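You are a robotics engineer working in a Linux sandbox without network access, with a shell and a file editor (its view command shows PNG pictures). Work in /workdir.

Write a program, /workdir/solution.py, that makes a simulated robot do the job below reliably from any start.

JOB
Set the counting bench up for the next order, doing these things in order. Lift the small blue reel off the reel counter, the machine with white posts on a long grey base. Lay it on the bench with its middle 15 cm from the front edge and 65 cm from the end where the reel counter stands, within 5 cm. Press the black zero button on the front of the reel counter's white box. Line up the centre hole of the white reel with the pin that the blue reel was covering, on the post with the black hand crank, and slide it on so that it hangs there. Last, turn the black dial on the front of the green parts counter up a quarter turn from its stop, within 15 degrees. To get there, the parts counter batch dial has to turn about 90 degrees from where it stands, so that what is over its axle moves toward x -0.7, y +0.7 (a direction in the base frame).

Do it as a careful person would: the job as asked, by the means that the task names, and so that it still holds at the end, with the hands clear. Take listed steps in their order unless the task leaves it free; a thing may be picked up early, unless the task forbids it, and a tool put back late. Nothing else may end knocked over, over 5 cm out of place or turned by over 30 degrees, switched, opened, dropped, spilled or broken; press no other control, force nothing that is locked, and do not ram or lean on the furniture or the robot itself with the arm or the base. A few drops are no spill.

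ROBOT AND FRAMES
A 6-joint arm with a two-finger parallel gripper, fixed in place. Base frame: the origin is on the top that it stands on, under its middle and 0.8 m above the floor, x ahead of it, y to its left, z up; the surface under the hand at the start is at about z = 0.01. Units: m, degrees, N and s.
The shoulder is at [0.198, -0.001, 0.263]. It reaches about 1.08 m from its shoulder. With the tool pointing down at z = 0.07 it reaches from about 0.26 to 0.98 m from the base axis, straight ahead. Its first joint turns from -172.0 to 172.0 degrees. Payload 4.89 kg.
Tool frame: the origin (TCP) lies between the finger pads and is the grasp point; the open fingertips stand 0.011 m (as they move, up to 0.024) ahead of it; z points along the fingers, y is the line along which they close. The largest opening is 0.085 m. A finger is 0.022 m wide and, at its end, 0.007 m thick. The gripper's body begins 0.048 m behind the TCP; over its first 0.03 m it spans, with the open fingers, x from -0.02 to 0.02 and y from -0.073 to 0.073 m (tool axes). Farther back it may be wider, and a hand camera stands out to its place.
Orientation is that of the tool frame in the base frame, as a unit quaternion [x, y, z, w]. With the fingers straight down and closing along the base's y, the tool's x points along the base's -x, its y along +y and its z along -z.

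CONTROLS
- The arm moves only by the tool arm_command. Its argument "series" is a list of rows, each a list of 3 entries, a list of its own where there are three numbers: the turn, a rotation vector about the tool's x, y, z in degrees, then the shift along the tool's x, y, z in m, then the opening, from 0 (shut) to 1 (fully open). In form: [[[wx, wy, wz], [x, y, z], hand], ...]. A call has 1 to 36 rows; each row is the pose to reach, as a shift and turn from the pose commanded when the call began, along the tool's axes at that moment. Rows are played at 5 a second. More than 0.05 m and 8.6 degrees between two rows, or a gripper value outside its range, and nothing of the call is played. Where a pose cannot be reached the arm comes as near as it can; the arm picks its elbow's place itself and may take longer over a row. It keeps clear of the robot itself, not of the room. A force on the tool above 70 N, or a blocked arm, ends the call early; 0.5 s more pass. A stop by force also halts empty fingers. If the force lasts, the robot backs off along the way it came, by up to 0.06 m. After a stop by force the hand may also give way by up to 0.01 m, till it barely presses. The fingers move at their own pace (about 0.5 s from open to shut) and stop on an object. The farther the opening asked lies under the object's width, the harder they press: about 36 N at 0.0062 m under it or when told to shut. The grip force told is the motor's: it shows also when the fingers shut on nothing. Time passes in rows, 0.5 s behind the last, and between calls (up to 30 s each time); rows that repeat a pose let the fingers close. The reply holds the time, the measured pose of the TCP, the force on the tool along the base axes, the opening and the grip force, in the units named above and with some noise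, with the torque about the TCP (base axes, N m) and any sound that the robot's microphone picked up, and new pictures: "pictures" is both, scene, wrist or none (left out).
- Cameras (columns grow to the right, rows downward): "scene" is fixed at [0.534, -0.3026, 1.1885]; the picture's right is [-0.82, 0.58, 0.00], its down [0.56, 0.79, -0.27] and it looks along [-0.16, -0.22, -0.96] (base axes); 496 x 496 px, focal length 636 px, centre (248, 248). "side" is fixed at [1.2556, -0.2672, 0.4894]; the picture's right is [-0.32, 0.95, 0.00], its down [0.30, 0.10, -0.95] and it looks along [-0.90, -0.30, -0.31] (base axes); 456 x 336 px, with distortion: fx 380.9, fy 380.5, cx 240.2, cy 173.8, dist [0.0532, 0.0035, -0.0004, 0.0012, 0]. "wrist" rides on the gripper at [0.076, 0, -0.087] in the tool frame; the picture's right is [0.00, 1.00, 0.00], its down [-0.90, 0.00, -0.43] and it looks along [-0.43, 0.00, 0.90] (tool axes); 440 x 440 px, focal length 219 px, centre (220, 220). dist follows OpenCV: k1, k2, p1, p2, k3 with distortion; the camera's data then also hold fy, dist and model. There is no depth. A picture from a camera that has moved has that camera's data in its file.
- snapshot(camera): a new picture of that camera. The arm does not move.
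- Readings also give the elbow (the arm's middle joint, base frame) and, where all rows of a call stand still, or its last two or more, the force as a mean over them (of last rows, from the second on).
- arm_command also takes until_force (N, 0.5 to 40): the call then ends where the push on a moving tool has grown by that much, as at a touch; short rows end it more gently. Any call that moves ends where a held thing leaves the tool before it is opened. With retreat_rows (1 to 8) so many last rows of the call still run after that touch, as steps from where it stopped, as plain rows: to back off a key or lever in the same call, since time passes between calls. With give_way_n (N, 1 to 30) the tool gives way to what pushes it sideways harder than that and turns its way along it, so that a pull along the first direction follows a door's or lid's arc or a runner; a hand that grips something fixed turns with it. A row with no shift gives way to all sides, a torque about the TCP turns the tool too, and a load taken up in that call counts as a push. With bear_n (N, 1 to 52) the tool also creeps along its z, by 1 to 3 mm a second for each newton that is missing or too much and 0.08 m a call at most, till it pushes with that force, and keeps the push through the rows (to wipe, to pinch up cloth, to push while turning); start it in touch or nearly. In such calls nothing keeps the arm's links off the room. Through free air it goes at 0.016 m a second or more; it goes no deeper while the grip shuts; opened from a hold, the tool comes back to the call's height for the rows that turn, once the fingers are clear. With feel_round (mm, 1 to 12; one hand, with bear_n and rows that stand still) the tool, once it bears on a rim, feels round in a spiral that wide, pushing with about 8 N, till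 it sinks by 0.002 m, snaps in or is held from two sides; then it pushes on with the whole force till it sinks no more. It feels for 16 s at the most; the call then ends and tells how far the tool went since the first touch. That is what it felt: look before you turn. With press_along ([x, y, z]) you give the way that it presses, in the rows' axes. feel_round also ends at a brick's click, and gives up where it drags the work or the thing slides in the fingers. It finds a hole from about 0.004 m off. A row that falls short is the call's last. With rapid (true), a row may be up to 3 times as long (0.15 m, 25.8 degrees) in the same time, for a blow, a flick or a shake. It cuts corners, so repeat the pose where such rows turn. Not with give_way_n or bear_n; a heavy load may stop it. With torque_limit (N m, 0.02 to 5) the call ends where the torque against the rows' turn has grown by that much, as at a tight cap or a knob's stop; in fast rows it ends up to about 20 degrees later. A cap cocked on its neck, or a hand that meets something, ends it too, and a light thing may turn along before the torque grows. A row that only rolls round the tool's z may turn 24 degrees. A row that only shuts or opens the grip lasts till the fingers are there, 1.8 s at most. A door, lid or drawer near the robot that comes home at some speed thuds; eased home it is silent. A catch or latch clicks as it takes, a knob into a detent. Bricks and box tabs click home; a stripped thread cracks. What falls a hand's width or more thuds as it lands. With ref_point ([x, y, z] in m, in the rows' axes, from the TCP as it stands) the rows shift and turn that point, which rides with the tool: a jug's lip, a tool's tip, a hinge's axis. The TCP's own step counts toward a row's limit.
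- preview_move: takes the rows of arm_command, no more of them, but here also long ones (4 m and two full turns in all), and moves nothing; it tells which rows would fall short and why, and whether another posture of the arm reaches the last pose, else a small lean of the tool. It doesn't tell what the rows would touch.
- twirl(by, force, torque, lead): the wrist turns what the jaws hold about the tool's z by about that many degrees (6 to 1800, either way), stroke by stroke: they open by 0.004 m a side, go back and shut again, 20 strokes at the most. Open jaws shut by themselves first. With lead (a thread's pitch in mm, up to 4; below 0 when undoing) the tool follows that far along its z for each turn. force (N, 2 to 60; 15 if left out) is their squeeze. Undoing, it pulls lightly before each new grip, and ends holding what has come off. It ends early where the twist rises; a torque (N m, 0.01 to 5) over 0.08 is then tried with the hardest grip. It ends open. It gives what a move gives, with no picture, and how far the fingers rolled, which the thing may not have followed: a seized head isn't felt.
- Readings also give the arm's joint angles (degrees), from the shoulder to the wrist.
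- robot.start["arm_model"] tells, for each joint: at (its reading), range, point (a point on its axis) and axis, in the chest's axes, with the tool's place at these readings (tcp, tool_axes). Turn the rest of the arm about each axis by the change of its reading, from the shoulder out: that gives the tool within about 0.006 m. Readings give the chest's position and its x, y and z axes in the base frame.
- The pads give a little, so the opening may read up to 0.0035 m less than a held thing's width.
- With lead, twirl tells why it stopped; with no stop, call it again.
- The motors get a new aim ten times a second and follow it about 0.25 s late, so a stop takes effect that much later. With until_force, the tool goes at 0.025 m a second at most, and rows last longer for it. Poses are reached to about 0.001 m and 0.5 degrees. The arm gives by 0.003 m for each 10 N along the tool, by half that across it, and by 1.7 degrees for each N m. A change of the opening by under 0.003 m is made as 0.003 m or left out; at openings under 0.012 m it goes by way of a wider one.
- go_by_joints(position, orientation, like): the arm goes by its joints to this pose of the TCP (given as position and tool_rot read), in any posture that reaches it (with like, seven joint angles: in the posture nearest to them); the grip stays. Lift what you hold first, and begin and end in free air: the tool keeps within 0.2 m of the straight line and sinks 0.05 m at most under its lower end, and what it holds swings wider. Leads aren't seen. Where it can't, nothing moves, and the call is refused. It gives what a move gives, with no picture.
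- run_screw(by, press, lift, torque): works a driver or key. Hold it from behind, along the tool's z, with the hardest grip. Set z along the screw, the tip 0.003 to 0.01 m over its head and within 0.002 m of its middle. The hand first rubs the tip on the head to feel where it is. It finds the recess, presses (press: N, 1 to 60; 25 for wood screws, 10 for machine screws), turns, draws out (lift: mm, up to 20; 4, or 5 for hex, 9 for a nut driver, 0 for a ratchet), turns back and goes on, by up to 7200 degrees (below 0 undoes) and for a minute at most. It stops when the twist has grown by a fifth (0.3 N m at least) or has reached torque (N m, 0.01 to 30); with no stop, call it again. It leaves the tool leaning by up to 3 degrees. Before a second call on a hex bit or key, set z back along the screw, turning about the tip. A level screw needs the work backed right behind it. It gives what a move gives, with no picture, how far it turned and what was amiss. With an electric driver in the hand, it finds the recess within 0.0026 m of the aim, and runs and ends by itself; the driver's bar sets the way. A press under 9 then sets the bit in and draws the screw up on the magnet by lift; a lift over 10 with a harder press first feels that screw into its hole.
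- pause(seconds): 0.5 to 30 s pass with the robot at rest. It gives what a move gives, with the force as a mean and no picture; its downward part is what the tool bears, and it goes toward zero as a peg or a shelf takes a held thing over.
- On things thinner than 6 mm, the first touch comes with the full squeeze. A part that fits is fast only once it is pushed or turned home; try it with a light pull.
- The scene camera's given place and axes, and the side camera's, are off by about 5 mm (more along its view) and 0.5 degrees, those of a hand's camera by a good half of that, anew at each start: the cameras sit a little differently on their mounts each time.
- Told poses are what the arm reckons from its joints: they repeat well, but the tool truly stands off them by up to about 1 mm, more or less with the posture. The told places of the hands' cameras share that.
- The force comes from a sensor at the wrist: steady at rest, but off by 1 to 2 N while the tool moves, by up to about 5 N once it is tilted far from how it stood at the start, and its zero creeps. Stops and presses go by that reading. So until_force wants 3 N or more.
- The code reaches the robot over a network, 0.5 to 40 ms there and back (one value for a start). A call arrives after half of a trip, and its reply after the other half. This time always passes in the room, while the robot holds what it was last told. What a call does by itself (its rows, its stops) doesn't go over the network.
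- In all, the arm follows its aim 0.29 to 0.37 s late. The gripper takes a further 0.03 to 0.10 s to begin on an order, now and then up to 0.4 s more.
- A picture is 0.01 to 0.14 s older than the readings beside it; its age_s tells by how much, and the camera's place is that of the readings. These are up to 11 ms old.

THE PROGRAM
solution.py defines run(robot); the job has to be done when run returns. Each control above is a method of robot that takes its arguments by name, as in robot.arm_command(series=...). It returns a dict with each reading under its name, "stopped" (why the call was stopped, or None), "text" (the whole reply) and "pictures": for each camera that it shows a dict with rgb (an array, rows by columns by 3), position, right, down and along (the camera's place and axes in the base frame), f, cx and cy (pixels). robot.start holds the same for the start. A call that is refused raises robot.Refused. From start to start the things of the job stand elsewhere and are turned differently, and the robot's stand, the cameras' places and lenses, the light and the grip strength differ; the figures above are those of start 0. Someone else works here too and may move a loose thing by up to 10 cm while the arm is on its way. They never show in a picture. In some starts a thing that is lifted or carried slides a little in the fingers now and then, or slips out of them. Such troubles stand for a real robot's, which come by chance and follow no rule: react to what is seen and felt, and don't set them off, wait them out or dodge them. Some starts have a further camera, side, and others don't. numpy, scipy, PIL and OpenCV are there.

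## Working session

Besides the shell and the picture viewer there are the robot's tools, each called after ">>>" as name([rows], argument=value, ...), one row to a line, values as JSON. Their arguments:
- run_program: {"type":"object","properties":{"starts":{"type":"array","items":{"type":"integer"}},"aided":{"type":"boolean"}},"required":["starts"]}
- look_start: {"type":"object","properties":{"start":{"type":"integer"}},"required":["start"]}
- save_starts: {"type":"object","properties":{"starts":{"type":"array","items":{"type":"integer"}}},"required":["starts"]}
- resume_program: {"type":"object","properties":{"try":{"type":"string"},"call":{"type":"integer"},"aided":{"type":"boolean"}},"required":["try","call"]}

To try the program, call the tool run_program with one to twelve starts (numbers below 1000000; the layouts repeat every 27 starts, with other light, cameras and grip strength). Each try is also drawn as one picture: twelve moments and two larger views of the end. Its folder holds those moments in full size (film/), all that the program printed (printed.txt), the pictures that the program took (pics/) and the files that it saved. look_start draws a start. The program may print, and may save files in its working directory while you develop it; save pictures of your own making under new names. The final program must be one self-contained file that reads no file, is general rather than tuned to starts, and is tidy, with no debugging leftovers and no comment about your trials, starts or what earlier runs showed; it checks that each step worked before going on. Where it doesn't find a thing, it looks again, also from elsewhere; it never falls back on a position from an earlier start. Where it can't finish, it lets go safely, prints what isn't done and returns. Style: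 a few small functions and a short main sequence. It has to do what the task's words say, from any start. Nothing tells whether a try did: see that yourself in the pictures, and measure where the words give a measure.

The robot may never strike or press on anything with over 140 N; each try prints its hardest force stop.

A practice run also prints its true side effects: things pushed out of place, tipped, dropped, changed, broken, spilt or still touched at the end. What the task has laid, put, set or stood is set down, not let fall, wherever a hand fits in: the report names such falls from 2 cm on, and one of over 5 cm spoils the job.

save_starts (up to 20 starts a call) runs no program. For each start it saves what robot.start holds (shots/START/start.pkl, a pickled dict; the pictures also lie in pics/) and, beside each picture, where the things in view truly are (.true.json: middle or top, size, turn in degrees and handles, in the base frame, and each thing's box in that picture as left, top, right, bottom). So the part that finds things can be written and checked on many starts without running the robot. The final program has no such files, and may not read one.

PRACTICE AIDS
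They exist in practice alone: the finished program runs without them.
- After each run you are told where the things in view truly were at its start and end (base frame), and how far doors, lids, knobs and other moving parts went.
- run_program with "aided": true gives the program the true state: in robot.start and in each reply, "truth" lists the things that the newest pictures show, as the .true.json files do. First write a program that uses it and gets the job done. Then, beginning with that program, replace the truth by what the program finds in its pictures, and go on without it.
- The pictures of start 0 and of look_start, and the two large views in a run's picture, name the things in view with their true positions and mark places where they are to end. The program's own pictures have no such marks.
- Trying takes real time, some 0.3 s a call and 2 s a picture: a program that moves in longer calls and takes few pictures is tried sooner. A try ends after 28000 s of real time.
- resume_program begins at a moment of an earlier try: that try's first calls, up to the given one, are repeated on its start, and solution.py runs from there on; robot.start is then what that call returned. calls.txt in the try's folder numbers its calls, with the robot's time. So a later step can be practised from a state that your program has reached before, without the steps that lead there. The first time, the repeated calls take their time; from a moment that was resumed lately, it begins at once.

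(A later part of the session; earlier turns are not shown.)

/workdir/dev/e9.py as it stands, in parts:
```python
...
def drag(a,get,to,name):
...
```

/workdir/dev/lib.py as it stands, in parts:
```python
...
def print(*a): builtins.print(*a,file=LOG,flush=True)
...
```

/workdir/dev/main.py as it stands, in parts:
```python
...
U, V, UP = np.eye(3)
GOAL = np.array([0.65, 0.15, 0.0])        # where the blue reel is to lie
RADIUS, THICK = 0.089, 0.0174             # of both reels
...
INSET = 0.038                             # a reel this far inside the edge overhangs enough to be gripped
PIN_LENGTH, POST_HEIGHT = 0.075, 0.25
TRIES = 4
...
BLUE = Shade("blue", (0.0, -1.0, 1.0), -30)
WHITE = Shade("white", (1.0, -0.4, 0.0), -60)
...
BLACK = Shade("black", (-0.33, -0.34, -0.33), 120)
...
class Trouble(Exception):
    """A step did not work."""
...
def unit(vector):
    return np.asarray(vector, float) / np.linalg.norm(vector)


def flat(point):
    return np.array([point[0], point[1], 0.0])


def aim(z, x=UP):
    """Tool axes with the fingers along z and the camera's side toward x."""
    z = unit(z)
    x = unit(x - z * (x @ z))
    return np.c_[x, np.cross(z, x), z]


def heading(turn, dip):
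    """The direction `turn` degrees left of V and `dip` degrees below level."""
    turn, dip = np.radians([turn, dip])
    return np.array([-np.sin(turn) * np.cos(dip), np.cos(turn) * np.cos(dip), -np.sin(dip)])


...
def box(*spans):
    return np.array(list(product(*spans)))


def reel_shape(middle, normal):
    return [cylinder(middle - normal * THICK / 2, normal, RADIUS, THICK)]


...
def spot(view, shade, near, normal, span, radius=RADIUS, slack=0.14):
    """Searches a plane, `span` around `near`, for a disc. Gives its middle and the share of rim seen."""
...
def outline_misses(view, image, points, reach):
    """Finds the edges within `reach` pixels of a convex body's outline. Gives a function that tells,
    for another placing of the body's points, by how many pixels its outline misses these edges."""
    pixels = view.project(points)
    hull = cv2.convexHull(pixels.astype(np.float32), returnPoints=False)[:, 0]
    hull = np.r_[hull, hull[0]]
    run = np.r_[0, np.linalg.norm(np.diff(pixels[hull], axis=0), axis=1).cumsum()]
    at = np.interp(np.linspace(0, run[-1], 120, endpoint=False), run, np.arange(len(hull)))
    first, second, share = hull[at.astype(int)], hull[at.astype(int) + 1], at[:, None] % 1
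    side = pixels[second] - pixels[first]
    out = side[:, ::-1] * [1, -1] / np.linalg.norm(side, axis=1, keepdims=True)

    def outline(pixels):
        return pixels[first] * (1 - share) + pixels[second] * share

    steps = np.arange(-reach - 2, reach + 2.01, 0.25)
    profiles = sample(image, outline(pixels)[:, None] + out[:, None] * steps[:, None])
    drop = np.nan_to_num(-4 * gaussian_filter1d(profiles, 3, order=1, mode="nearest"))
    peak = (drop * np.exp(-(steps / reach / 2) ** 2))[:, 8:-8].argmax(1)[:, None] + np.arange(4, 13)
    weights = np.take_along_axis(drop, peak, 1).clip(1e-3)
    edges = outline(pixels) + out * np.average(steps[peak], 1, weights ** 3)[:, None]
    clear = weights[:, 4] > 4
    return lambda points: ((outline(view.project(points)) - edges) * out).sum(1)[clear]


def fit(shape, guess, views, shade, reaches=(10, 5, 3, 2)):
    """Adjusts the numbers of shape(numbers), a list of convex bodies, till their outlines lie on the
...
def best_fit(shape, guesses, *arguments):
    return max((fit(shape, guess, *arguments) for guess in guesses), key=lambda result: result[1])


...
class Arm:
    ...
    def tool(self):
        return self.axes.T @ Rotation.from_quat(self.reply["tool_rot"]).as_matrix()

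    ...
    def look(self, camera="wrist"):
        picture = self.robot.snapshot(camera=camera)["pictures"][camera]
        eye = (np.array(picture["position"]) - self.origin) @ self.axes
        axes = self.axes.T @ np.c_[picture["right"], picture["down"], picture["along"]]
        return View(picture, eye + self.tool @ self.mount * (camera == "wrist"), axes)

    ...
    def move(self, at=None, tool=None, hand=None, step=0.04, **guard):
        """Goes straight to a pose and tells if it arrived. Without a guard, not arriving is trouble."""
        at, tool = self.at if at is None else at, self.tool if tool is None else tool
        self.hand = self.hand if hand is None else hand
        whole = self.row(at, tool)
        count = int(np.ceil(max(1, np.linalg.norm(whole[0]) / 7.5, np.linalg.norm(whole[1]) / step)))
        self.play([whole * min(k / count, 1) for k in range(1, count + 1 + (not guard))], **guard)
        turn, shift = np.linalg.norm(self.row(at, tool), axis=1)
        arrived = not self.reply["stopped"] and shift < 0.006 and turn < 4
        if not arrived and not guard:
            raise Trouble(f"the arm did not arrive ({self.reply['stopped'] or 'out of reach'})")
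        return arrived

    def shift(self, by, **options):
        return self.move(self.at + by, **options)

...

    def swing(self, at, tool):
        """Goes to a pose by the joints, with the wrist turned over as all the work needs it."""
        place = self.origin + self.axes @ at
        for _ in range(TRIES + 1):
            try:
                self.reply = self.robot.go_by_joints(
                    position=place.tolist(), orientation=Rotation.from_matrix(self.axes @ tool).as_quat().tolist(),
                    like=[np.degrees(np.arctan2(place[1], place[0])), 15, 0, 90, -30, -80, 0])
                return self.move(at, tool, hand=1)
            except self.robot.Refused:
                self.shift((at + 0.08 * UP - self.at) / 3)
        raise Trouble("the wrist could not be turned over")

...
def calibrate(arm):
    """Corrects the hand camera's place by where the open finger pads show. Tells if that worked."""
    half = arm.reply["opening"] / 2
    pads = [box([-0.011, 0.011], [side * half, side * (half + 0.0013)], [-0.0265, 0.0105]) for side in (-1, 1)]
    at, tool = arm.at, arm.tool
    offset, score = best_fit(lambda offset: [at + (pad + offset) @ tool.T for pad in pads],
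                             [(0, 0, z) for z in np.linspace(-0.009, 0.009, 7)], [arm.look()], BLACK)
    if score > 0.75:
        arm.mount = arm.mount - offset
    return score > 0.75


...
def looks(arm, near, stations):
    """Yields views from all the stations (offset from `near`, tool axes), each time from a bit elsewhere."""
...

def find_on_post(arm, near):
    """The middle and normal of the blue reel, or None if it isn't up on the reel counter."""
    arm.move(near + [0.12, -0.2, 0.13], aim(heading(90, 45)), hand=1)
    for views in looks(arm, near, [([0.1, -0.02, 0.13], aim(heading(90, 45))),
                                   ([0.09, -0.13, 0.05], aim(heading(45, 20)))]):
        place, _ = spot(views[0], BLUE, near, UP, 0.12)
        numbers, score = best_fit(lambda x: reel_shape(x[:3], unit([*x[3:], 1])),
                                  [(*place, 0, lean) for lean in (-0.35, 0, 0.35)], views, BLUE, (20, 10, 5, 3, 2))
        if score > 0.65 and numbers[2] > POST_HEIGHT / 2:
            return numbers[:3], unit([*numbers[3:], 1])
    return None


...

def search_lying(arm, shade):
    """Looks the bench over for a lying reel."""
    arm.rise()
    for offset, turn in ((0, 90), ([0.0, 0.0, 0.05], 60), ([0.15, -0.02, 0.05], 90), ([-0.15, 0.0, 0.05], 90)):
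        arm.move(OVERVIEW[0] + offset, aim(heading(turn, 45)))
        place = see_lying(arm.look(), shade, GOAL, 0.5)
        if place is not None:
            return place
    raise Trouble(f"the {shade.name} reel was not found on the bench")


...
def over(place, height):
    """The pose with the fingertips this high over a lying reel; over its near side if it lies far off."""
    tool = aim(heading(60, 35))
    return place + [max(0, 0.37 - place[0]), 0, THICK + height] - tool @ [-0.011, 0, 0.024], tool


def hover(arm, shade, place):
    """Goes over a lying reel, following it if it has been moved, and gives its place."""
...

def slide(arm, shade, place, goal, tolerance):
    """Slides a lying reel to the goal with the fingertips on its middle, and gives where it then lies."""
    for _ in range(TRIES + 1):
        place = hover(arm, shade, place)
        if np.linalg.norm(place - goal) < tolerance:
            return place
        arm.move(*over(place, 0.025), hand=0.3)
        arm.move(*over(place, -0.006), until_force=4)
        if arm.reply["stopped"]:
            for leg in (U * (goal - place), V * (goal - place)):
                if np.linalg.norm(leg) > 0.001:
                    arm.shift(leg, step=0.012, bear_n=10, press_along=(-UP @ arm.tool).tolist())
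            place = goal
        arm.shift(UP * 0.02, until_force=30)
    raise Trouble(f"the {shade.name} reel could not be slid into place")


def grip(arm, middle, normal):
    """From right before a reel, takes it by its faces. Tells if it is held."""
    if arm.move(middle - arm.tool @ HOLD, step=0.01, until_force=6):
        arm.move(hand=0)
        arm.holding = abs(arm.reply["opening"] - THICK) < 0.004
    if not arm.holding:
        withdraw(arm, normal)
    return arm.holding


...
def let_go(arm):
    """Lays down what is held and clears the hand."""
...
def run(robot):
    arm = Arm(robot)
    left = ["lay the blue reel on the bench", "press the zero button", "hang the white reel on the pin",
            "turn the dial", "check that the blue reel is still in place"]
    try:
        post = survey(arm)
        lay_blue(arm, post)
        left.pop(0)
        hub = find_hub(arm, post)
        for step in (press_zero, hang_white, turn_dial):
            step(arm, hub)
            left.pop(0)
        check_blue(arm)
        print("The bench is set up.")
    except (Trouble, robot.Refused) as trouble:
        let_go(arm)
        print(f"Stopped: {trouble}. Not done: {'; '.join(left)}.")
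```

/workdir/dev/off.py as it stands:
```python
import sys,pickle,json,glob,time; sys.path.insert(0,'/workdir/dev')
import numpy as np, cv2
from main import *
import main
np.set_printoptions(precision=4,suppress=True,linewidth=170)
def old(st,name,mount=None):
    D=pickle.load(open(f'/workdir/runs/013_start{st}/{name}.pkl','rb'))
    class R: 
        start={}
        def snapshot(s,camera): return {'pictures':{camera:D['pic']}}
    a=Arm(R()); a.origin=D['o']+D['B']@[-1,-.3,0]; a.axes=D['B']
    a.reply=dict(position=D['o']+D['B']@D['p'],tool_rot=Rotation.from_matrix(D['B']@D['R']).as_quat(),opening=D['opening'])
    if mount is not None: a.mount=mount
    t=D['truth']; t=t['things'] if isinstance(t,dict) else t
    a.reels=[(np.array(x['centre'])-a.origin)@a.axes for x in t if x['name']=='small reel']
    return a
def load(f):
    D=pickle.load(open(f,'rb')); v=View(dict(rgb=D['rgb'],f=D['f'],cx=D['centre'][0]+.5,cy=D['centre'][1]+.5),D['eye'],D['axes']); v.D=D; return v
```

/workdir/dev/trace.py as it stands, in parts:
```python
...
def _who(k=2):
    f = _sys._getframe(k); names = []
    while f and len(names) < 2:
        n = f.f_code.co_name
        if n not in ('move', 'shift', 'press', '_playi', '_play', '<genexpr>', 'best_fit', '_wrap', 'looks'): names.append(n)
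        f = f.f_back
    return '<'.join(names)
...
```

>>> run_program(starts=[0,1,2,3,5,6])

```text
start 0: the program ran to its end; ended at 165 s after 108 calls; force stops 0; side effects: none; picture: runs/020_start0/film.png
truly, at the start (base frame, m): small reel middle [0.34, -0.65, 0.244], turned -45.0 degrees; counting bench top [0.141, -0.283, 0.0], turned 135.0 degrees; reel counter zero button middle [0.515, -0.786, 0.07], slid to -0.0 (shut 0.0, open 0.004); small reel middle [0.668, -0.592, 0.009], turned 153.0 degrees; reel counter take-up spindle pin top [0.336, -0.654, 0.225], turned 135.0 degrees; parts counter batch dial middle [0.132, -0.356, 0.065], turned to -0.0 degrees (shut 0.0, open 140.0); reel counter take-up spindle middle [0.315, -0.675, 0.22], turned to -0.0 degrees (shut 0.0, open 360.0); parts counter start button middle [0.177, -0.46, 0.128], slid to -0.0 (shut 0.0, open 0.004); reel counter crank middle [0.292, -0.585, 0.087], turned to -0.0 degrees (shut 0.0, open 360.0)
truly, at the end (base frame, m): small reel middle [0.495, -0.424, 0.009], turned -46.0 degrees; counting bench top [0.141, -0.283, 0.0], turned 135.0 degrees; reel counter zero button middle [0.515, -0.786, 0.07], slid to -0.0 (shut 0.0, open 0.004); small reel middle [0.317, -0.672, 0.218], turned 135.0 degrees; reel counter take-up spindle pin top [0.336, -0.654, 0.225], turned 135.0 degrees; parts counter batch dial middle [0.132, -0.356, 0.065], turned to 93.4 degrees (shut 0.0, open 140.0); reel counter take-up spindle middle [0.315, -0.675, 0.22], turned to 0.0 degrees (shut 0.0, open 360.0); reel counter crank middle [0.292, -0.585, 0.087], turned to 0.0 degrees (shut 0.0, open 360.0); parts counter start button middle [0.177, -0.46, 0.128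], slid to -0.0 (shut 0.0, open 0.004)
truly, parts that move: reel counter zero button slides from 0 (shut) to 4 (open) mm: -0 at the start, -0 to 4 on the way, -0 at the end; parts counter batch dial turns from 0 (shut) to 140 (open) degrees: -0 at the start, -0 to 93.4 on the way, 93.4 at the end; reel counter take-up spindle turns from 0 (shut) to 360 (open) degrees: -0 at the start, -0 to -0 on the way, 0 at the end; parts counter start button slides from 0 (shut) to 4 (open) mm: -0 at the start, -0 to -0 on the way, -0 at the end; reel counter crank turns from 0 (shut) to 360 (open) degrees: -0 at the start, -0 to -0 on the way, 0 at the end; parts counter power switch turns from -25 (shut) to 25 (open) degrees: -25 at the start, -25 to -25 on the way, -25 at the end; reel counter supply spindle turns from 0 (shut) to 360 (open) degrees: -0 at the start, -0 to -0 on the way, -0 at the end
INJECT 0 hold [(0, 0, 5)]
The bench is set up.

start 1: the program ran to its end; ended at 178 s after 107 calls; force stops 0; side effects: none; picture: runs/020_start1/film.png
truly, at the start (base frame, m): small reel middle [0.269, -0.65, 0.244], turned -45.0 degrees; counting bench top [0.071, -0.283, 0.0], turned 135.0 degrees; reel counter zero button middle [0.444, -0.786, 0.07], slid to -0.0 (shut 0.0, open 0.004); small reel middle [0.562, -0.592, 0.009], turned 127.0 degrees; reel counter take-up spindle pin top [0.266, -0.654, 0.225], turned 135.0 degrees; parts counter batch dial middle [0.061, -0.356, 0.065], turned to -0.0 degrees (shut 0.0, open 140.0); parts counter start button middle [0.106, -0.46, 0.128], slid to -0.0 (shut 0.0, open 0.004)
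truly, at the end (base frame, m): small reel middle [0.429, -0.426, 0.009], turned -44.0 degrees; counting bench top [0.071, -0.283, 0.0], turned 135.0 degrees; reel counter zero button middle [0.444, -0.786, 0.07], slid to -0.0 (shut 0.0, open 0.004); small reel middle [0.246, -0.672, 0.218], turned 135.0 degrees; reel counter take-up spindle pin top [0.266, -0.654, 0.225], turned 135.0 degrees; parts counter batch dial middle [0.061, -0.356, 0.065], turned to 93.1 degrees (shut 0.0, open 140.0); reel counter take-up spindle middle [0.244, -0.675, 0.22], turned to 0.0 degrees (shut 0.0, open 360.0); reel counter crank middle [0.222, -0.585, 0.087], turned to 0.0 degrees (shut 0.0, open 360.0); parts counter start button middle [0.106, -0.46, 0.128], slid to -0.0 (shut 0.0, open 0.004)
truly, parts that move: reel counter zero button slides from 0 (shut) to 4 (open) mm: -0 at the start, -0 to 4 on the way, -0 at the end; parts counter batch dial turns from 0 (shut) to 140 (open) degrees: -0 at the start, -0 to 93.1 on the way, 93.1 at the end; parts counter start button slides from 0 (shut) to 4 (open) mm: -0 at the start, -0 to -0 on the way, -0 at the end; reel counter crank turns from 0 (shut) to 360 (open) degrees: -0 at the start, -0 to -0 on the way, 0 at the end; reel counter take-up spindle turns from 0 (shut) to 360 (open) degrees: -0 at the start, -0 to -0 on the way, 0 at the end; parts counter power switch turns from -25 (shut) to 25 (open) degrees: -25 at the start, -25 to -25 on the way, -25 at the end; reel counter supply spindle turns from 0 (shut) to 360 (open) degrees: -0 at the start, -0 to -0 on the way, -0 at the end
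INJECT 1 hold [(0, 0, -9)]
The bench is set up.

start 2: the program ran to its end; ended at 177 s after 108 calls; force stops 0; side effects: none; picture: runs/020_start2/film.png
truly, at the start (base frame, m): small reel middle [0.269, -0.65, 0.244], turned -45.0 degrees; counting bench top [0.071, -0.283, 0.0], turned 135.0 degrees; reel counter zero button middle [0.444, -0.786, 0.07], slid to -0.0 (shut 0.0, open 0.004); small reel middle [0.523, -0.651, 0.009], turned -135.0 degrees; reel counter take-up spindle pin top [0.266, -0.654, 0.225], turned 135.0 degrees; parts counter batch dial middle [0.061, -0.356, 0.065], turned to -0.0 degrees (shut 0.0, open 140.0)
truly, at the end (base frame, m): small reel middle [0.418, -0.419, 0.009], turned -44.0 degrees; counting bench top [0.071, -0.283, 0.0], turned 135.0 degrees; reel counter zero button middle [0.444, -0.786, 0.07], slid to -0.0 (shut 0.0, open 0.004); small reel middle [0.246, -0.672, 0.218], turned 132.0 degrees; reel counter take-up spindle pin top [0.266, -0.654, 0.225], turned 135.0 degrees; parts counter batch dial middle [0.061, -0.356, 0.065], turned to 94.0 degrees (shut 0.0, open 140.0); reel counter take-up spindle middle [0.244, -0.675, 0.22], turned to -0.1 degrees (shut 0.0, open 360.0); reel counter crank middle [0.222, -0.585, 0.087], turned to -0.1 degrees (shut 0.0, open 360.0); parts counter start button middle [0.106, -0.46, 0.128], slid to -0.0 (shut 0.0, open 0.004)
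truly, parts that move: reel counter zero button slides from 0 (shut) to 4 (open) mm: -0 at the start, -0 to 4 on the way, -0 at the end; parts counter batch dial turns from 0 (shut) to 140 (open) degrees: -0 at the start, -0 to 94 on the way, 94 at the end; reel counter crank turns from 0 (shut) to 360 (open) degrees: -0 at the start, -0.1 to -0 on the way, -0.1 at the end; parts counter start button slides from 0 (shut) to 4 (open) mm: -0 at the start, -0 to -0 on the way, -0 at the end; parts counter power switch turns from -25 (shut) to 25 (open) degrees: -25 at the start, -25 to -25 on the way, -25 at the end; reel counter take-up spindle turns from 0 (shut) to 360 (open) degrees: -0 at the start, -0.1 to -0 on the way, -0.1 at the end; reel counter supply spindle turns from 0 (shut) to 360 (open) degrees: -0 at the start, -0 to -0 on the way, -0 at the end
INJECT 2 hold [(7, 0, 0)]
The bench is set up.

start 3: the program ran to its end; ended at 70 s after 47 calls; force stops 0; side effects: bench taper reel on the floor; bench taper reel was dropped, not set down; picture: runs/020_start3/film.png
truly, at the start (base frame, m): small reel middle [0.305, -0.685, 0.244], turned -45.0 degrees; counting bench top [0.106, -0.318, 0.0], turned 135.0 degrees; reel counter zero button middle [0.48, -0.822, 0.07], slid to -0.0 (shut 0.0, open 0.004); small reel middle [0.622, -0.635, 0.009], turned 103.0 degrees; reel counter take-up spindle pin top [0.301, -0.689, 0.225], turned 135.0 degrees; parts counter batch dial middle [0.096, -0.391, 0.065], turned to -0.0 degrees (shut 0.0, open 140.0)
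truly, at the end (base frame, m): 
truly, parts that move: reel counter zero button slides from 0 (shut) to 4 (open) mm: -0 at the start, -0 to -0 on the way, -0 at the end; parts counter batch dial turns from 0 (shut) to 140 (open) degrees: -0 at the start, -0 to -0 on the way, -0 at the end; reel counter crank turns from 0 (shut) to 360 (open) degrees: -0 at the start, -0 to -0 on the way, -0 at the end; parts counter start button slides from 0 (shut) to 4 (open) mm: -0 at the start, -0 to -0 on the way, -0 at the end; reel counter take-up spindle turns from 0 (shut) to 360 (open) degrees: -0 at the start, -0 to -0 on the way, -0 at the end; parts counter power switch turns from -25 (shut) to 25 (open) degrees: -25 at the start, -25 to -25 on the way, -25 at the end
INJECT 3 drop ['lay_blue', 2, 0.15]
Stopped: the blue reel was not found on the bench. Not done: lay the blue reel on the bench; press the zero button; hang the white reel on the pin; turn the dial; check that the blue reel is still in place.

start 5: the program ran to its end; ended at 91 s after 66 calls; force stops 0; side effects: bench taper reel was dropped, not set down; picture: runs/020_start5/film.png
truly, at the start (base frame, m): small reel middle [0.269, -0.65, 0.244], turned -45.0 degrees; counting bench top [0.071, -0.283, 0.0], turned 135.0 degrees; reel counter zero button middle [0.444, -0.786, 0.07], slid to -0.0 (shut 0.0, open 0.004); small reel middle [0.564, -0.591, 0.009], turned 145.0 degrees; reel counter take-up spindle pin top [0.266, -0.654, 0.225], turned 135.0 degrees; parts counter batch dial middle [0.061, -0.356, 0.065], turned to -0.0 degrees (shut 0.0, open 140.0); parts counter start button middle [0.106, -0.46, 0.128], slid to -0.0 (shut 0.0, open 0.004); parts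 counter power switch middle [0.016, -0.309, 0.065], turned to -25.0 degrees (shut -25.0, open 25.0)
truly, at the end (base frame, m): small reel middle [0.403, -0.6, 0.027], turned 33.0 degrees; counting bench top [0.071, -0.283, 0.0], turned 135.0 degrees; reel counter zero button middle [0.444, -0.786, 0.07], slid to -0.0 (shut 0.0, open 0.004); small reel middle [0.564, -0.591, 0.009], turned 145.0 degrees; reel counter take-up spindle pin top [0.266, -0.654, 0.225], turned 135.0 degrees; parts counter batch dial middle [0.061, -0.356, 0.065], turned to -0.0 degrees (shut 0.0, open 140.0); reel counter take-up spindle middle [0.244, -0.675, 0.22], turned to 0.0 degrees (shut 0.0, open 360.0); parts counter start button middle [0.106, -0.46, 0.128], slid to -0.0 (shut 0.0, open 0.004); reel counter crank middle [0.222, -0.585, 0.087], turned to 0.0 degrees (shut 0.0, open 360.0)
truly, parts that move: reel counter zero button slides from 0 (shut) to 4 (open) mm: -0 at the start, -0 to -0 on the way, -0 at the end; parts counter batch dial turns from 0 (shut) to 140 (open) degrees: -0 at the start, -0 to -0 on the way, -0 at the end; parts counter start button slides from 0 (shut) to 4 (open) mm: -0 at the start, -0 to -0 on the way, -0 at the end; parts counter power switch turns from -25 (shut) to 25 (open) degrees: -25 at the start, -25 to -25 on the way, -25 at the end; reel counter crank turns from 0 (shut) to 360 (open) degrees: -0 at the start, -0 to -0 on the way, 0 at the end; reel counter take-up spindle turns from 0 (shut) to 360 (open) degrees: -0 at the start, -0 to -0 on the way, 0 at the end; reel counter supply spindle turns from 0 (shut) to 360 (open) degrees: -0 at the start, -0 to -0 on the way, -0 at the end
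INJECT 5 drop ['lay_blue', 3, 0.3]
Stopped: the blue reel could not be located. Not done: lay the blue reel on the bench; press the zero button; hang the white reel on the pin; turn the dial; check that the blue reel is still in place.

start 6: the program ran to its end; ended at 197 s after 129 calls; force stops 0; side effects: none; picture: runs/020_start6/film.png
truly, at the start (base frame, m): small reel middle [0.269, -0.65, 0.244], turned -45.0 degrees; counting bench top [0.071, -0.283, 0.0], turned 135.0 degrees; reel counter zero button middle [0.444, -0.786, 0.07], slid to -0.0 (shut 0.0, open 0.004); small reel middle [0.59, -0.575, 0.009], turned -18.0 degrees; reel counter take-up spindle pin top [0.266, -0.654, 0.225], turned 135.0 degrees; parts counter batch dial middle [0.061, -0.356, 0.065], turned to -0.0 degrees (shut 0.0, open 140.0); reel counter crank middle [0.222, -0.585, 0.087], turned to -0.0 degrees (shut 0.0, open 360.0)
truly, at the end (base frame, m): small reel middle [0.418, -0.414, 0.009], turned -45.0 degrees; counting bench top [0.071, -0.283, 0.0], turned 135.0 degrees; reel counter zero button middle [0.444, -0.786, 0.07], slid to -0.0 (shut 0.0, open 0.004); small reel middle [0.248, -0.671, 0.218], turned -45.0 degrees; reel counter take-up spindle pin top [0.266, -0.654, 0.225], turned 135.0 degrees; parts counter batch dial middle [0.061, -0.356, 0.065], turned to 93.7 degrees (shut 0.0, open 140.0); reel counter take-up spindle middle [0.244, -0.675, 0.22], turned to -0.1 degrees (shut 0.0, open 360.0); reel counter crank middle [0.222, -0.585, 0.087], turned to -0.1 degrees (shut 0.0, open 360.0); parts counter start button middle [0.106, -0.46, 0.128], slid to -0.0 (shut 0.0, open 0.004)
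truly, parts that move: reel counter zero button slides from 0 (shut) to 4 (open) mm: -0 at the start, -0 to 4 on the way, -0 at the end; parts counter batch dial turns from 0 (shut) to 140 (open) degrees: -0 at the start, -0 to 93.7 on the way, 93.7 at the end; reel counter crank turns from 0 (shut) to 360 (open) degrees: -0 at the start, -0.1 to -0 on the way, -0.1 at the end; parts counter start button slides from 0 (shut) to 4 (open) mm: -0 at the start, -0 to -0 on the way, -0 at the end; reel counter take-up spindle turns from 0 (shut) to 360 (open) degrees: -0 at the start, -0.1 to -0 on the way, -0.1 at the end; parts counter power switch turns from -25 (shut) to 25 (open) degrees: -25 at the start, -25 to -25 on the way, -25 at the end; reel counter supply spindle turns from 0 (shut) to 360 (open) degrees: -0 at the start, -0 to -0 on the way, -0 at the end
INJECT 6 drop ['thread', 1, 0.8]
The bench is set up.
```

```bash
cd /workdir && for s in 0 1 2; do echo == $s; grep -A12 "measure_hold thread" runs/020_start$s/log.txt | cut -c1-170 | grep -v hangs; done; echo == 6; grep -A22 DROPPED runs/020_start6/log.txt | cut -c1-150; echo == 5;  grep -A70 DROPPED runs/020_start5/log.txt | grep -E "\*|DROP" | cut -c1-150; grep DROPPED runs/020_start3/log.txt
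```

```text
== 0
== 1
== 2
== 6
   DROPPED None 0.0
 120.2 thread<hang_white [0.5405 0.1941 0.27  ] F [ 1.3 -2.5 -0.5] o 0.0 q -71 25 0 87 -25 -71 -18   
 121.3 rise<search_lying [0.5405 0.1941 0.27  ] F [ 1.6 -2.6 -0.5] o 0.0 q -71 25 0 87 -25 -71 -18   
 122.9 rise<search_lying [0.6697 0.1699 0.2989] F [ 0.8 -2.5 -0.2] o 0.0851 q -78 5 0 110 -20 -66 -23   
 124.0 search_lying<take_from_bench [0.6701 0.1706 0.3004] F [ 0.8 -2.6  0. ] o 0.0851 q -77 7 0 106 -27 -68 -24   
   LOOK v17 search_lying<take_from_bench
   * spot see_lying<search_lying (array([0.4113, 0.1128, 0.0122]), np.float32(1.0))
   * fit see_lying<search_lying (array([0.4151, 0.109 ]), np.float64(1.0))
 126.3 hover<slide [0.4568 0.1038 0.1495] F [ 2.  -2.4  0.9] o 0.0851 q -48 43 0 78 -7 -112 17   
   LOOK v18 hover<slide
   * spot see_lying<hover (array([0.4138, 0.1103, 0.0122]), np.float32(0.8732646))
   * fit see_lying<hover (array([0.4136, 0.1099]), np.float64(0.875))
 127.8 slide<take_from_bench [0.4245 0.1032 0.0652] F [ 1.7 -2.3  1.1] o 0.0256 q -48 54 0 73 -2 -112 16   
 129.8 slide<take_from_bench [0.4251 0.1031 0.0396] F [ 1.5 -2.9  2.7] o 0.0256 q -48 56 0 73 1 -112 16 stopped in row 1: the force on the tool change
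 131.0 slide<take_from_bench [0.4496 0.1035 0.0396] F [-1.3 -3.   7.9] o 0.0256 q -48 53 0 79 5 -112 16   
 132.8 slide<take_from_bench [0.451  0.0322 0.0397] F [1.2 1.1 9.7] o 0.0256 q -41 55 0 75 0 -118 21   
 134.3 slide<take_from_bench [0.4513 0.0316 0.0556] F [ 1.2 -2.6  0.8] o 0.0256 q -41 54 0 74 -2 -117 21   
 135.7 hover<slide [0.4821 0.0312 0.1501] F [ 1.  -2.5  0.8] o 0.0848 q -40 43 0 80 -8 -117 21   
   LOOK v19 hover<slide
   * spot see_lying<hover (array([0.4387, 0.0482, 0.0122]), np.float32(0.86381125))
   * fit see_lying<hover (array([0.4396, 0.0386]), np.float64(0.8583333333333333))
 139.4 take_from_bench<hang_white [0.5281 0.0311 0.1191] F [ 2.7 -4.   1.2] o 0.0389 q -42 43 0 113 65 -114 -90   
 140.8 take_from_bench<hang_white [ 0.5274 -0.0488  0.1089] F [ 2.3 -3.8  0.7] o 0.0389 q -32 46 0 106 62 -123 -90   
== 5
   DROPPED None 0.0
   * spot find_on_post<lay_blue (array([0.5721, 0.3558, 0.25  ]), np.float32(0.18903989))
   * best_fit find_on_post<lay_blue (array([ 0.5845,  0.3623,  0.2811, -0.3027,  0.2007]), np.float64(0.13333333333333333))
   * spot find_on_post<lay_blue (array([0.581, 0.338, 0.25 ]), np.float32(0.1875))
   * best_fit find_on_post<lay_blue (array([ 0.5778,  0.3354,  0.2446, -0.1456, -0.8408]), np.float64(0.2))
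   * spot find_on_post<lay_blue (array([0.5632, 0.338 , 0.25  ]), np.float32(0.1993148))
   * best_fit find_on_post<lay_blue (array([0.5611, 0.3298, 0.2624, 0.2222, 0.9274]), np.float64(0.175))
   * spot see_lying<search_lying (array([0.527 , 0.2997, 0.0122]), np.float32(0.8253136))
   * fit see_lying<search_lying (array([0.5258, 0.2993]), np.float64(0.43333333333333335))
   * spot see_lying<hover (array([0.5245, 0.3095, 0.0122]), np.float32(0.5608078))
   * fit see_lying<hover (array([0.5303, 0.2948]), np.float64(0.2916666666666667))
   * spot see_lying<search_lying (array([0.527 , 0.2908, 0.0122]), np.float32(0.8479817))
   * fit see_lying<search_lying (array([0.5263, 0.299 ]), np.float64(0.45))
   * spot see_lying<hover (array([0.525 , 0.3092, 0.0122]), np.float32(0.5718844))
   * fit see_lying<hover (array([0.5307, 0.2943]), np.float64(0.2833333333333333))
   * spot see_lying<search_lying (array([0.5181, 0.2997, 0.0122]), np.float32(0.8366895))
   * fit see_lying<search_lying (array([0.5258, 0.2991]), np.float64(0.425))
   * spot see_lying<hover (array([0.5245, 0.3093, 0.0122]), np.float32(0.5606072))
   * fit see_lying<hover (array([0.5306, 0.2945]), np.float64(0.275))
   * spot see_lying<search_lying (array([0.5181, 0.2997, 0.0122]), np.float32(0.8316787))
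   * fit see_lying<search_lying (array([0.5261, 0.2993]), np.float64(0.4166666666666667))
   * spot see_lying<hover (array([0.5248, 0.3095, 0.0122]), np.float32(0.571102))
   * fit see_lying<hover (array([0.5307, 0.2943]), np.float64(0.275))
   * spot see_lying<search_lying (array([0.5181, 0.2997, 0.0122]), np.float32(0.8211642))
   * fit see_lying<search_lying (array([0.526 , 0.2994]), np.float64(0.43333333333333335))
   DROPPED None 0.0
```

View /workdir/runs/020_start5/film.png

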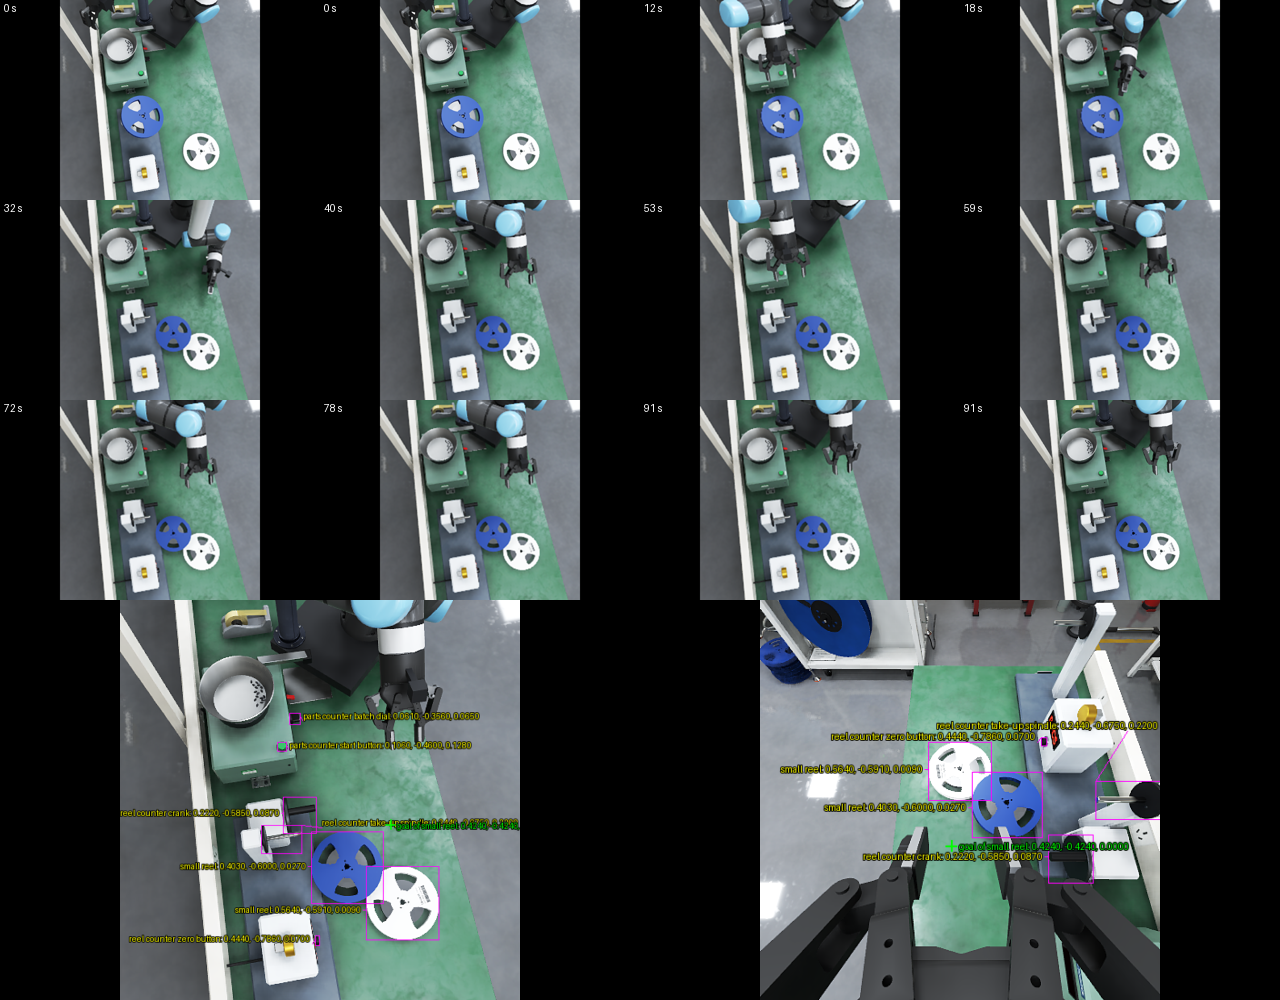

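```bash
cd /workdir && for s in 0 1 2; do echo == $s; grep -A11 -m1 "\* measure_hold" runs/020_start$s/log.txt | cut -c1-200 | sed 's/ q [-0-9 ]*/ /' | grep -v hangs | grep -vE "^(joint|elbow|chest|opening|finger|wrist|contact|tool_rot|position)"; grep -E "felt|feel|first touch" runs/020_start$s/log.txt | cut -c1-300; done
```

```text
== 0
   * measure_hold measure_hold<thread [-0.0536  0.      0.0484]
 119.0 thread<hang_white [0.5989 0.3649 0.2875] F [-0.4  1.5 -0.1] o 0.0168 
 120.6 thread<hang_white [0.5999 0.3812 0.288 ] F [0.4 1.9 0.3] o 0.0168 stopped in row 3: the force on the tool changed by as much as was aske  
 130.0 thread<hang_white [0.5981 0.4579 0.2905] F [ 0.8 -3.3  0.9] o 0.0168 
0.43, 1.26]
the tool went since the first touch: [-0.0519, -0.0549, 0.002]
the tool went since the first touch: [-0.0519, -0.0549, 0.002]
== 1
   * measure_hold measure_hold<thread [-0.0508 -0.      0.0479]
 117.8 thread<hang_white [0.6081 0.3634 0.3002] F [-1.3  1.1  2. ] o 0.0168 
 119.4 thread<hang_white [0.6079 0.3803 0.3001] F [-0.7  1.3  1.3] o 0.0173 stopped in row 3: the force on the tool changed by as much as was aske  
 143.2 thread<hang_white [0.6059 0.4574 0.2898] F [-1.6 -2.3  1.8] o 0.0173 
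6, 2.03, 1.66]
the tool went since the first touch: [-0.0519, -0.0548, -0.0101]
the tool went since the first touch: [-0.0519, -0.0548, -0.0101]
== 2
   * measure_hold measure_hold<thread [-0.0511  0.      0.0504]
 126.6 thread<hang_white [0.587  0.3641 0.2898] F [ 1.3  0.9 -1.6] o 0.0168 
 128.2 thread<hang_white [0.5869 0.3798 0.2892] F [ 1.6 -0.  -1. ] o 0.0172 stopped in row 3: the force on the tool changed by as much as was aske  
 139.3 thread<hang_white [0.5878 0.4572 0.2911] F [ 0.4 -3.7 -0.3] o 0.0168 
 -0.51]
the tool went since the first touch: [-0.0549, -0.0533, 0.0018]
the tool went since the first touch: [-0.0549, -0.0533, 0.0018]
```

```bash
cd /workdir && python3 - <<'EOF'
p='dev/main.py'; s=open(p).read()
old=s[s.index('def find_on_post(arm, near):'):s.index('def search_lying(arm, shade):')]
new='''def fit_reel(views, shade, near):
    """The middle and normal of a reel that may lean, and the score of that fit."""
    numbers, score = best_fit(lambda x: reel_shape(x[:3], unit([*x[3:], 1])),
                              [(*near, 0, lean) for lean in (-0.35, 0, 0.35)], views, shade, (20, 10, 5, 3, 2))
    return numbers[:3], unit([*numbers[3:], 1]), score


def find_on_post(arm, near):
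    """The middle and normal of the blue reel, or None if it isn't up on the reel counter."""
    arm.move(near + [0.12, -0.2, 0.13], aim(heading(90, 45)), hand=1)
    for views in looks(arm, near, [([0.1, -0.02, 0.13], aim(heading(90, 45))),
                                   ([0.09, -0.13, 0.05], aim(heading(45, 20)))]):
        middle, normal, score = fit_reel(views, BLUE, spot(views[0], BLUE, near, UP, 0.12)[0])
        if score > 0.65 and middle[2] > POST_HEIGHT / 2:
            return middle, normal
    return None


def see_lying(view, shade, near, span):
    """The middle of the underside of a reel that lies on the bench or on something low, or None."""
    place, _ = spot(view, shade, flat(near) + UP * THICK * 0.7, UP, span)
    numbers, score = fit(lambda x: reel_shape(flat(x) + UP * THICK / 2, UP), place[:2], [view], shade)
    if score > 0.6:
        return flat(numbers)
    middle, _, score = fit_reel([view], shade, place)
    return middle - UP * THICK / 2 if score > 0.55 and 0 < middle[2] < 0.07 else None


'''
s=s.replace(old,new)
old=s[s.index('def slide(arm, shade, place, goal, tolerance):'):s.index('def grip(arm, middle, normal):')]
new='''def slide(arm, shade, place, goal, tolerance):
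    """Slides a lying reel to the goal with the fingertips on its middle, and gives where it then lies."""
    for _ in range(TRIES + 1):
        place = hover(arm, shade, place)
        if np.linalg.norm(flat(place) - goal) < tolerance and place[2] < THICK / 2:
            return flat(place)
        arm.move(*over(place, 0.025), hand=0.3)
        arm.move(*over(place, -0.01), until_force=4)
        if arm.reply["stopped"]:
            forward = V * min(0, FREE_DEPTH - place[1])
            for leg in (forward, U * (goal - place), V * (goal - place) - forward):
                if np.linalg.norm(leg) > 0.001:
                    arm.drag(leg)
            place = goal
        arm.shift(UP * 0.02, until_force=30)
    raise Trouble(f"the {shade.name} reel could not be slid into place")


'''
s=s.replace(old,new)
s=s.replace('''    def swing(self, at, tool):''','''    def drag(self, by):
        self.shift(by, step=0.012, bear_n=10, press_along=(-UP @ self.tool).tolist())

    def swing(self, at, tool):''')
s=s.replace('''PIN_LENGTH, POST_HEIGHT''','''FREE_DEPTH = 0.26                         # a reel up to this far from the edge is clear of the machines
PIN_LENGTH, POST_HEIGHT''')
s=s.replace('''max(1, np.linalg.norm(whole[0]) / 7.5, np.linalg.norm(whole[1]) / step)))''','''max(1, np.linalg.norm(whole[0]) / 7.5, min(35, np.linalg.norm(whole[1]) / step))))''')
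open(p,'w').write(s)
EOF
sed -i "s/('move', 'shift', 'press', /('move', 'shift', 'drag', 'press', /" dev/trace.py
cat > dev/t5.py <<'EOF'
from off import *
import re
for f in sorted(glob.glob('runs/020_start5/v*.pkl'))+['runs/017_start116/v15.pkl','runs/017_start116/v18.pkl']+sorted(glob.glob('runs/020_start3/v*.pkl')):
    v=load(f); w=v.D['who']
    if w.startswith(('hover','search')):
        t=time.time(); sh=WHITE if '116' in f else BLUE
        print(f[-18:],w[:6],see_lying(v,sh,GOAL,.5),'%.1fs'%(time.time()-t))
print('moved?')
for d in sorted(glob.glob('runs/01[67]_*')+glob.glob('runs/020_*')):
    st=int(d.split('start')[1]); T=json.load(open(glob.glob(f'shots/{st%27}/pics/*scene.true.json')[0])); T=T['things'] if isinstance(T,dict) else T
    w=[t['centre'] for t in T if t['name']=='small reel' and t['centre'][2]<.1]
    vs=[v for v in map(load,sorted(glob.glob(d+'/v*.pkl'))) if v.D['who'].startswith('search_lying<take_from')]
    if not vs or not w: continue
    v=vs[0]; p=see_lying(v,WHITE,GOAL,.5)
    if p is not None: print(st,'%.0f'%(1e3*np.linalg.norm((v.D['origin']+v.D['frame']@p-w[0])[:2])),end='; ')
EOF
python3 dev/t5.py
```

```text
020_start5/v13.pkl search [0.5291 0.2908 0.0165] 0.2s
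020_start5/v14.pkl hover< [0.5397 0.2888 0.0152] 0.2s
020_start5/v15.pkl search [0.5294 0.2906 0.0165] 0.2s
020_start5/v16.pkl hover< [0.5398 0.2886 0.0154] 0.2s
020_start5/v17.pkl search [0.5289 0.2909 0.0162] 0.2s
020_start5/v18.pkl hover< [0.5399 0.2888 0.0155] 0.2s
020_start5/v19.pkl search [0.5292 0.2909 0.0168] 0.2s
020_start5/v20.pkl hover< [0.54   0.2885 0.0153] 0.2s
020_start5/v21.pkl search [0.5292 0.2905 0.017 ] 0.2s
7_start116/v15.pkl hover< [0.4447 0.1998 0.002 ] 0.2s
7_start116/v18.pkl hover< [0.4407 0.0384 0.002 ] 0.2s
020_start3/v13.pkl search None 0.2s
020_start3/v14.pkl search None 0.3s
020_start3/v15.pkl search None 0.2s
020_start3/v16.pkl search None 0.2s
moved?
100 1; 101 1; 102 1; 103 4; 104 2; 105 4; 106 1; 107 2; 108 2; 109 2; 110 0; 111 3; 112 1; 113 2; 114 0; 115 1; 116 3; 118 2; 119 1; 0 1; 1 2; 2 3; 3 1; 5 3; 6 2; 
```

```bash
cd /workdir && cat > dev/t6.py <<'EOF'
from off import *
import copy
rng=np.random.default_rng(0); bad=0; n=0; errs=[]; t0=time.time()
for d in sorted(glob.glob('runs/017_*')):
    vs=[v for v in map(load,sorted(glob.glob(d+'/v0*.pkl'))) if v.D['who'].startswith('calibrate')]
    if not vs: continue
    v=vs[0]
    class A: pass
    def run(off):
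        a=A(); a.reply={'opening':v.D['opening']}; a.at=v.D['at']; a.tool=v.D['tool']; a.mount=np.zeros(3)
        w=copy.copy(v); w.eye=v.eye+a.tool@off; a.look=lambda:w
        return calibrate(a),a.mount+off
    ok,m0=run(np.zeros(3))
    for k in range(10):
        e=rng.normal(0,.0045,3).clip(-.011,.011); ok,m=run(m0+e); n+=1
        if not ok or np.linalg.norm(m-m0)>.001: bad+=1; print(d[-3:],ok,(e*1e3).round(1),((m-m0)*1e3).round(1))
print(bad,n,(time.time()-t0)/n)
EOF
python3 dev/t6.py
```

```text
109 False [ 6.7 -5.7  6.8] [ 6.7 -5.7  6.8]
109 False [-1.4  6.6  8.8] [-1.4  6.6  8.8]
110 False [-2.  -5.3  7.8] [-2.  -5.3  7.8]
110 False [0.2 9.  0.8] [0.2 9.  0.8]
111 False [-1.3  7.1 -1.9] [-1.3  7.1 -1.9]
111 False [-5.8 -3.2  2.8] [-5.8 -3.2  2.8]
112 False [-4.6 -4.7  1.2] [-4.6 -4.7  1.2]
112 False [-10.6   5.5   1.5] [-10.6   5.5   1.5]
113 False [-10.8   2.3  -1.3] [-10.8   2.3  -1.3]
113 False [ 4.6 -8.7 -1.1] [ 4.6 -8.7 -1.1]
114 False [-2.1  6.3  1.6] [-2.1  6.3  1.6]
114 False [-2.1 -8.7 -5.9] [-2.1 -8.7 -5.9]
114 False [-2.8 -7.2  3.3] [-2.8 -7.2  3.3]
115 False [ 0.6 10.4 -3.5] [ 0.6 10.4 -3.5]
115 False [-6.6  5.4  7.2] [-6.6  5.4  7.2]
115 False [-5.7 -5.3 -8. ] [-5.7 -5.3 -8. ]
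115 False [ -4.3 -11.   -5.1] [ -4.3 -11.   -5.1]
116 False [-2.2  7.9  0.9] [-2.2  7.9  0.9]
116 False [-1.7 11.  -1.5] [-1.7 11.  -1.5]
116 False [-3.7 10.6 -3.2] [-3.7 10.6 -3.2]
116 False [-0.8 -6.4 -3.7] [-0.8 -6.4 -3.7]
118 False [-6.  -4.4 -0.1] [-6.  -4.4 -0.1]
22 110 0.14206487698988482
```

```bash
cd /workdir && python3 - <<'EOF'
p='dev/main.py'; s=open(p).read()
s=s.replace('''                             [(0, 0, z) for z in np.linspace(-0.009, 0.009, 7)], [arm.look()], BLACK)''','''                             box([-0.006, 0, 0.006], np.linspace(-0.008, 0.008, 5), np.linspace(-0.009, 0.009, 4)),
                             [arm.look()], BLACK)''')
open(p,'w').write(s)
EOF
python3 dev/t6.py
```

```text
Traceback (most recent call last):
  File "/workdir/dev/t6.py", line 15, in <module>
    e=rng.normal(0,.0045,3).clip(-.011,.011); ok,m=run(m0+e); n+=1
                                                   ~~~^^^^^^
  File "/workdir/dev/t6.py", line 12, in run
    return calibrate(a),a.mount+off
           ~~~~~~~~~^^^
  File "/workdir/dev/main.py", line 288, in calibrate
    offset, score = best_fit(lambda offset: [at + (pad + offset) @ tool.T for pad in pads],
                    ~~~~~~~~^^^^^^^^^^^^^^^^^^^^^^^^^^^^^^^^^^^^^^^^^^^^^^^^^^^^^^^^^^^^^^^
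  File "/workdir/dev/main.py", line 186, in best_fit
    return max((fit(shape, guess, *arguments) for guess in guesses), key=lambda result: result[1])
  File "/workdir/dev/main.py", line 186, in <genexpr>
    return max((fit(shape, guess, *arguments) for guess in guesses), key=lambda result: result[1])
                ~~~^^^^^^^^^^^^^^^^^^^^^^^^^^
  File "/workdir/dev/main.py", line 172, in fit
    tests = [(k, outline_misses(view, image, body, reach))
                 ~~~~~~~~~~~~~~^^^^^^^^^^^^^^^^^^^^^^^^^^
  File "/workdir/dev/main.py", line 150, in outline_misses
    first, second, share = hull[at.astype(int)], hull[at.astype(int) + 1], at[:, None] % 1
                                                 ~~~~^^^^^^^^^^^^^^^^^^^^
IndexError: index 2 is out of bounds for axis 0 with size 2
```

```bash
cd /workdir && python3 - <<'EOF'
p='dev/main.py'; s=open(p).read()
s=s.replace('''    at = np.interp(np.linspace(0, run[-1], 120''','''    if run[-1] < 10:
        return lambda points: np.zeros(0)
    at = np.interp(np.linspace(0, run[-1], 120''')
s=s.replace("    except (Trouble, robot.Refused) as trouble:\n        let_go(arm)","    except Exception as trouble:\n        let_go(arm)")
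open(p,'w').write(s)
EOF
python3 dev/t6.py
```

```text
0 110 1.1834465720436789
```

>>> save_starts(starts=[300,301,302,303,304,305,306,307,308,309,310,311,312,313,314,315,316,317,318,319])

```text
shots/300: start.pkl, pics/000_scene.true.json, pics/000_wrist.true.json, pics/000_side.true.json
shots/301: start.pkl, pics/000_scene.true.json, pics/000_wrist.true.json, pics/000_side.true.json
shots/302: start.pkl, pics/000_scene.true.json, pics/000_wrist.true.json, pics/000_side.true.json
shots/303: start.pkl, pics/000_scene.true.json, pics/000_wrist.true.json, pics/000_side.true.json
shots/304: start.pkl, pics/000_scene.true.json, pics/000_wrist.true.json, pics/000_side.true.json
shots/305: start.pkl, pics/000_scene.true.json, pics/000_wrist.true.json, pics/000_side.true.json
shots/306: start.pkl, pics/000_scene.true.json, pics/000_wrist.true.json, pics/000_side.true.json
shots/307: start.pkl, pics/000_scene.true.json, pics/000_wrist.true.json, pics/000_side.true.json
shots/308: start.pkl, pics/000_scene.true.json, pics/000_wrist.true.json, pics/000_side.true.json
shots/309: start.pkl, pics/000_scene.true.json, pics/000_wrist.true.json, pics/000_side.true.json
shots/310: start.pkl, pics/000_scene.true.json, pics/000_wrist.true.json, pics/000_side.true.json
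shots/311: start.pkl, pics/000_scene.true.json, pics/000_wrist.true.json, pics/000_side.true.json
shots/312: start.pkl, pics/000_scene.true.json, pics/000_wrist.true.json, pics/000_side.true.json
shots/313: start.pkl, pics/000_scene.true.json, pics/000_wrist.true.json, pics/000_side.true.json
shots/314: start.pkl, pics/000_scene.true.json, pics/000_wrist.true.json, pics/000_side.true.json
shots/315: start.pkl, pics/000_scene.true.json, pics/000_wrist.true.json, pics/000_side.true.json
shots/316: start.pkl, pics/000_scene.true.json, pics/000_wrist.true.json, pics/000_side.true.json
shots/317: start.pkl, pics/000_scene.true.json, pics/000_wrist.true.json, pics/000_side.true.json
shots/318: start.pkl, pics/000_scene.true.json, pics/000_wrist.true.json, pics/000_side.true.json
shots/319: start.pkl, pics/000_scene.true.json, pics/000_wrist.true.json, pics/000_side.true.json
```

>>> save_starts(starts=[320,321,322,323,324,325,326,327,328,329,330,331,332,333,334,335,336,337,338,339])

```text
shots/320: start.pkl, pics/000_scene.true.json, pics/000_wrist.true.json, pics/000_side.true.json
shots/321: start.pkl, pics/000_scene.true.json, pics/000_wrist.true.json, pics/000_side.true.json
shots/322: start.pkl, pics/000_scene.true.json, pics/000_wrist.true.json, pics/000_side.true.json
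shots/323: start.pkl, pics/000_scene.true.json, pics/000_wrist.true.json, pics/000_side.true.json
shots/324: start.pkl, pics/000_scene.true.json, pics/000_wrist.true.json, pics/000_side.true.json
shots/325: start.pkl, pics/000_scene.true.json, pics/000_wrist.true.json, pics/000_side.true.json
shots/326: start.pkl, pics/000_scene.true.json, pics/000_wrist.true.json, pics/000_side.true.json
shots/327: start.pkl, pics/000_scene.true.json, pics/000_wrist.true.json, pics/000_side.true.json
shots/328: start.pkl, pics/000_scene.true.json, pics/000_wrist.true.json, pics/000_side.true.json
shots/329: start.pkl, pics/000_scene.true.json, pics/000_wrist.true.json, pics/000_side.true.json
shots/330: start.pkl, pics/000_scene.true.json, pics/000_wrist.true.json, pics/000_side.true.json
shots/331: start.pkl, pics/000_scene.true.json, pics/000_wrist.true.json, pics/000_side.true.json
shots/332: start.pkl, pics/000_scene.true.json, pics/000_wrist.true.json, pics/000_side.true.json
shots/333: start.pkl, pics/000_scene.true.json, pics/000_wrist.true.json, pics/000_side.true.json
shots/334: start.pkl, pics/000_scene.true.json, pics/000_wrist.true.json, pics/000_side.true.json
shots/335: start.pkl, pics/000_scene.true.json, pics/000_wrist.true.json, pics/000_side.true.json
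shots/336: start.pkl, pics/000_scene.true.json, pics/000_wrist.true.json, pics/000_side.true.json
shots/337: start.pkl, pics/000_scene.true.json, pics/000_wrist.true.json, pics/000_side.true.json
shots/338: start.pkl, pics/000_scene.true.json, pics/000_wrist.true.json, pics/000_side.true.json
shots/339: start.pkl, pics/000_scene.true.json, pics/000_wrist.true.json, pics/000_side.true.json
```

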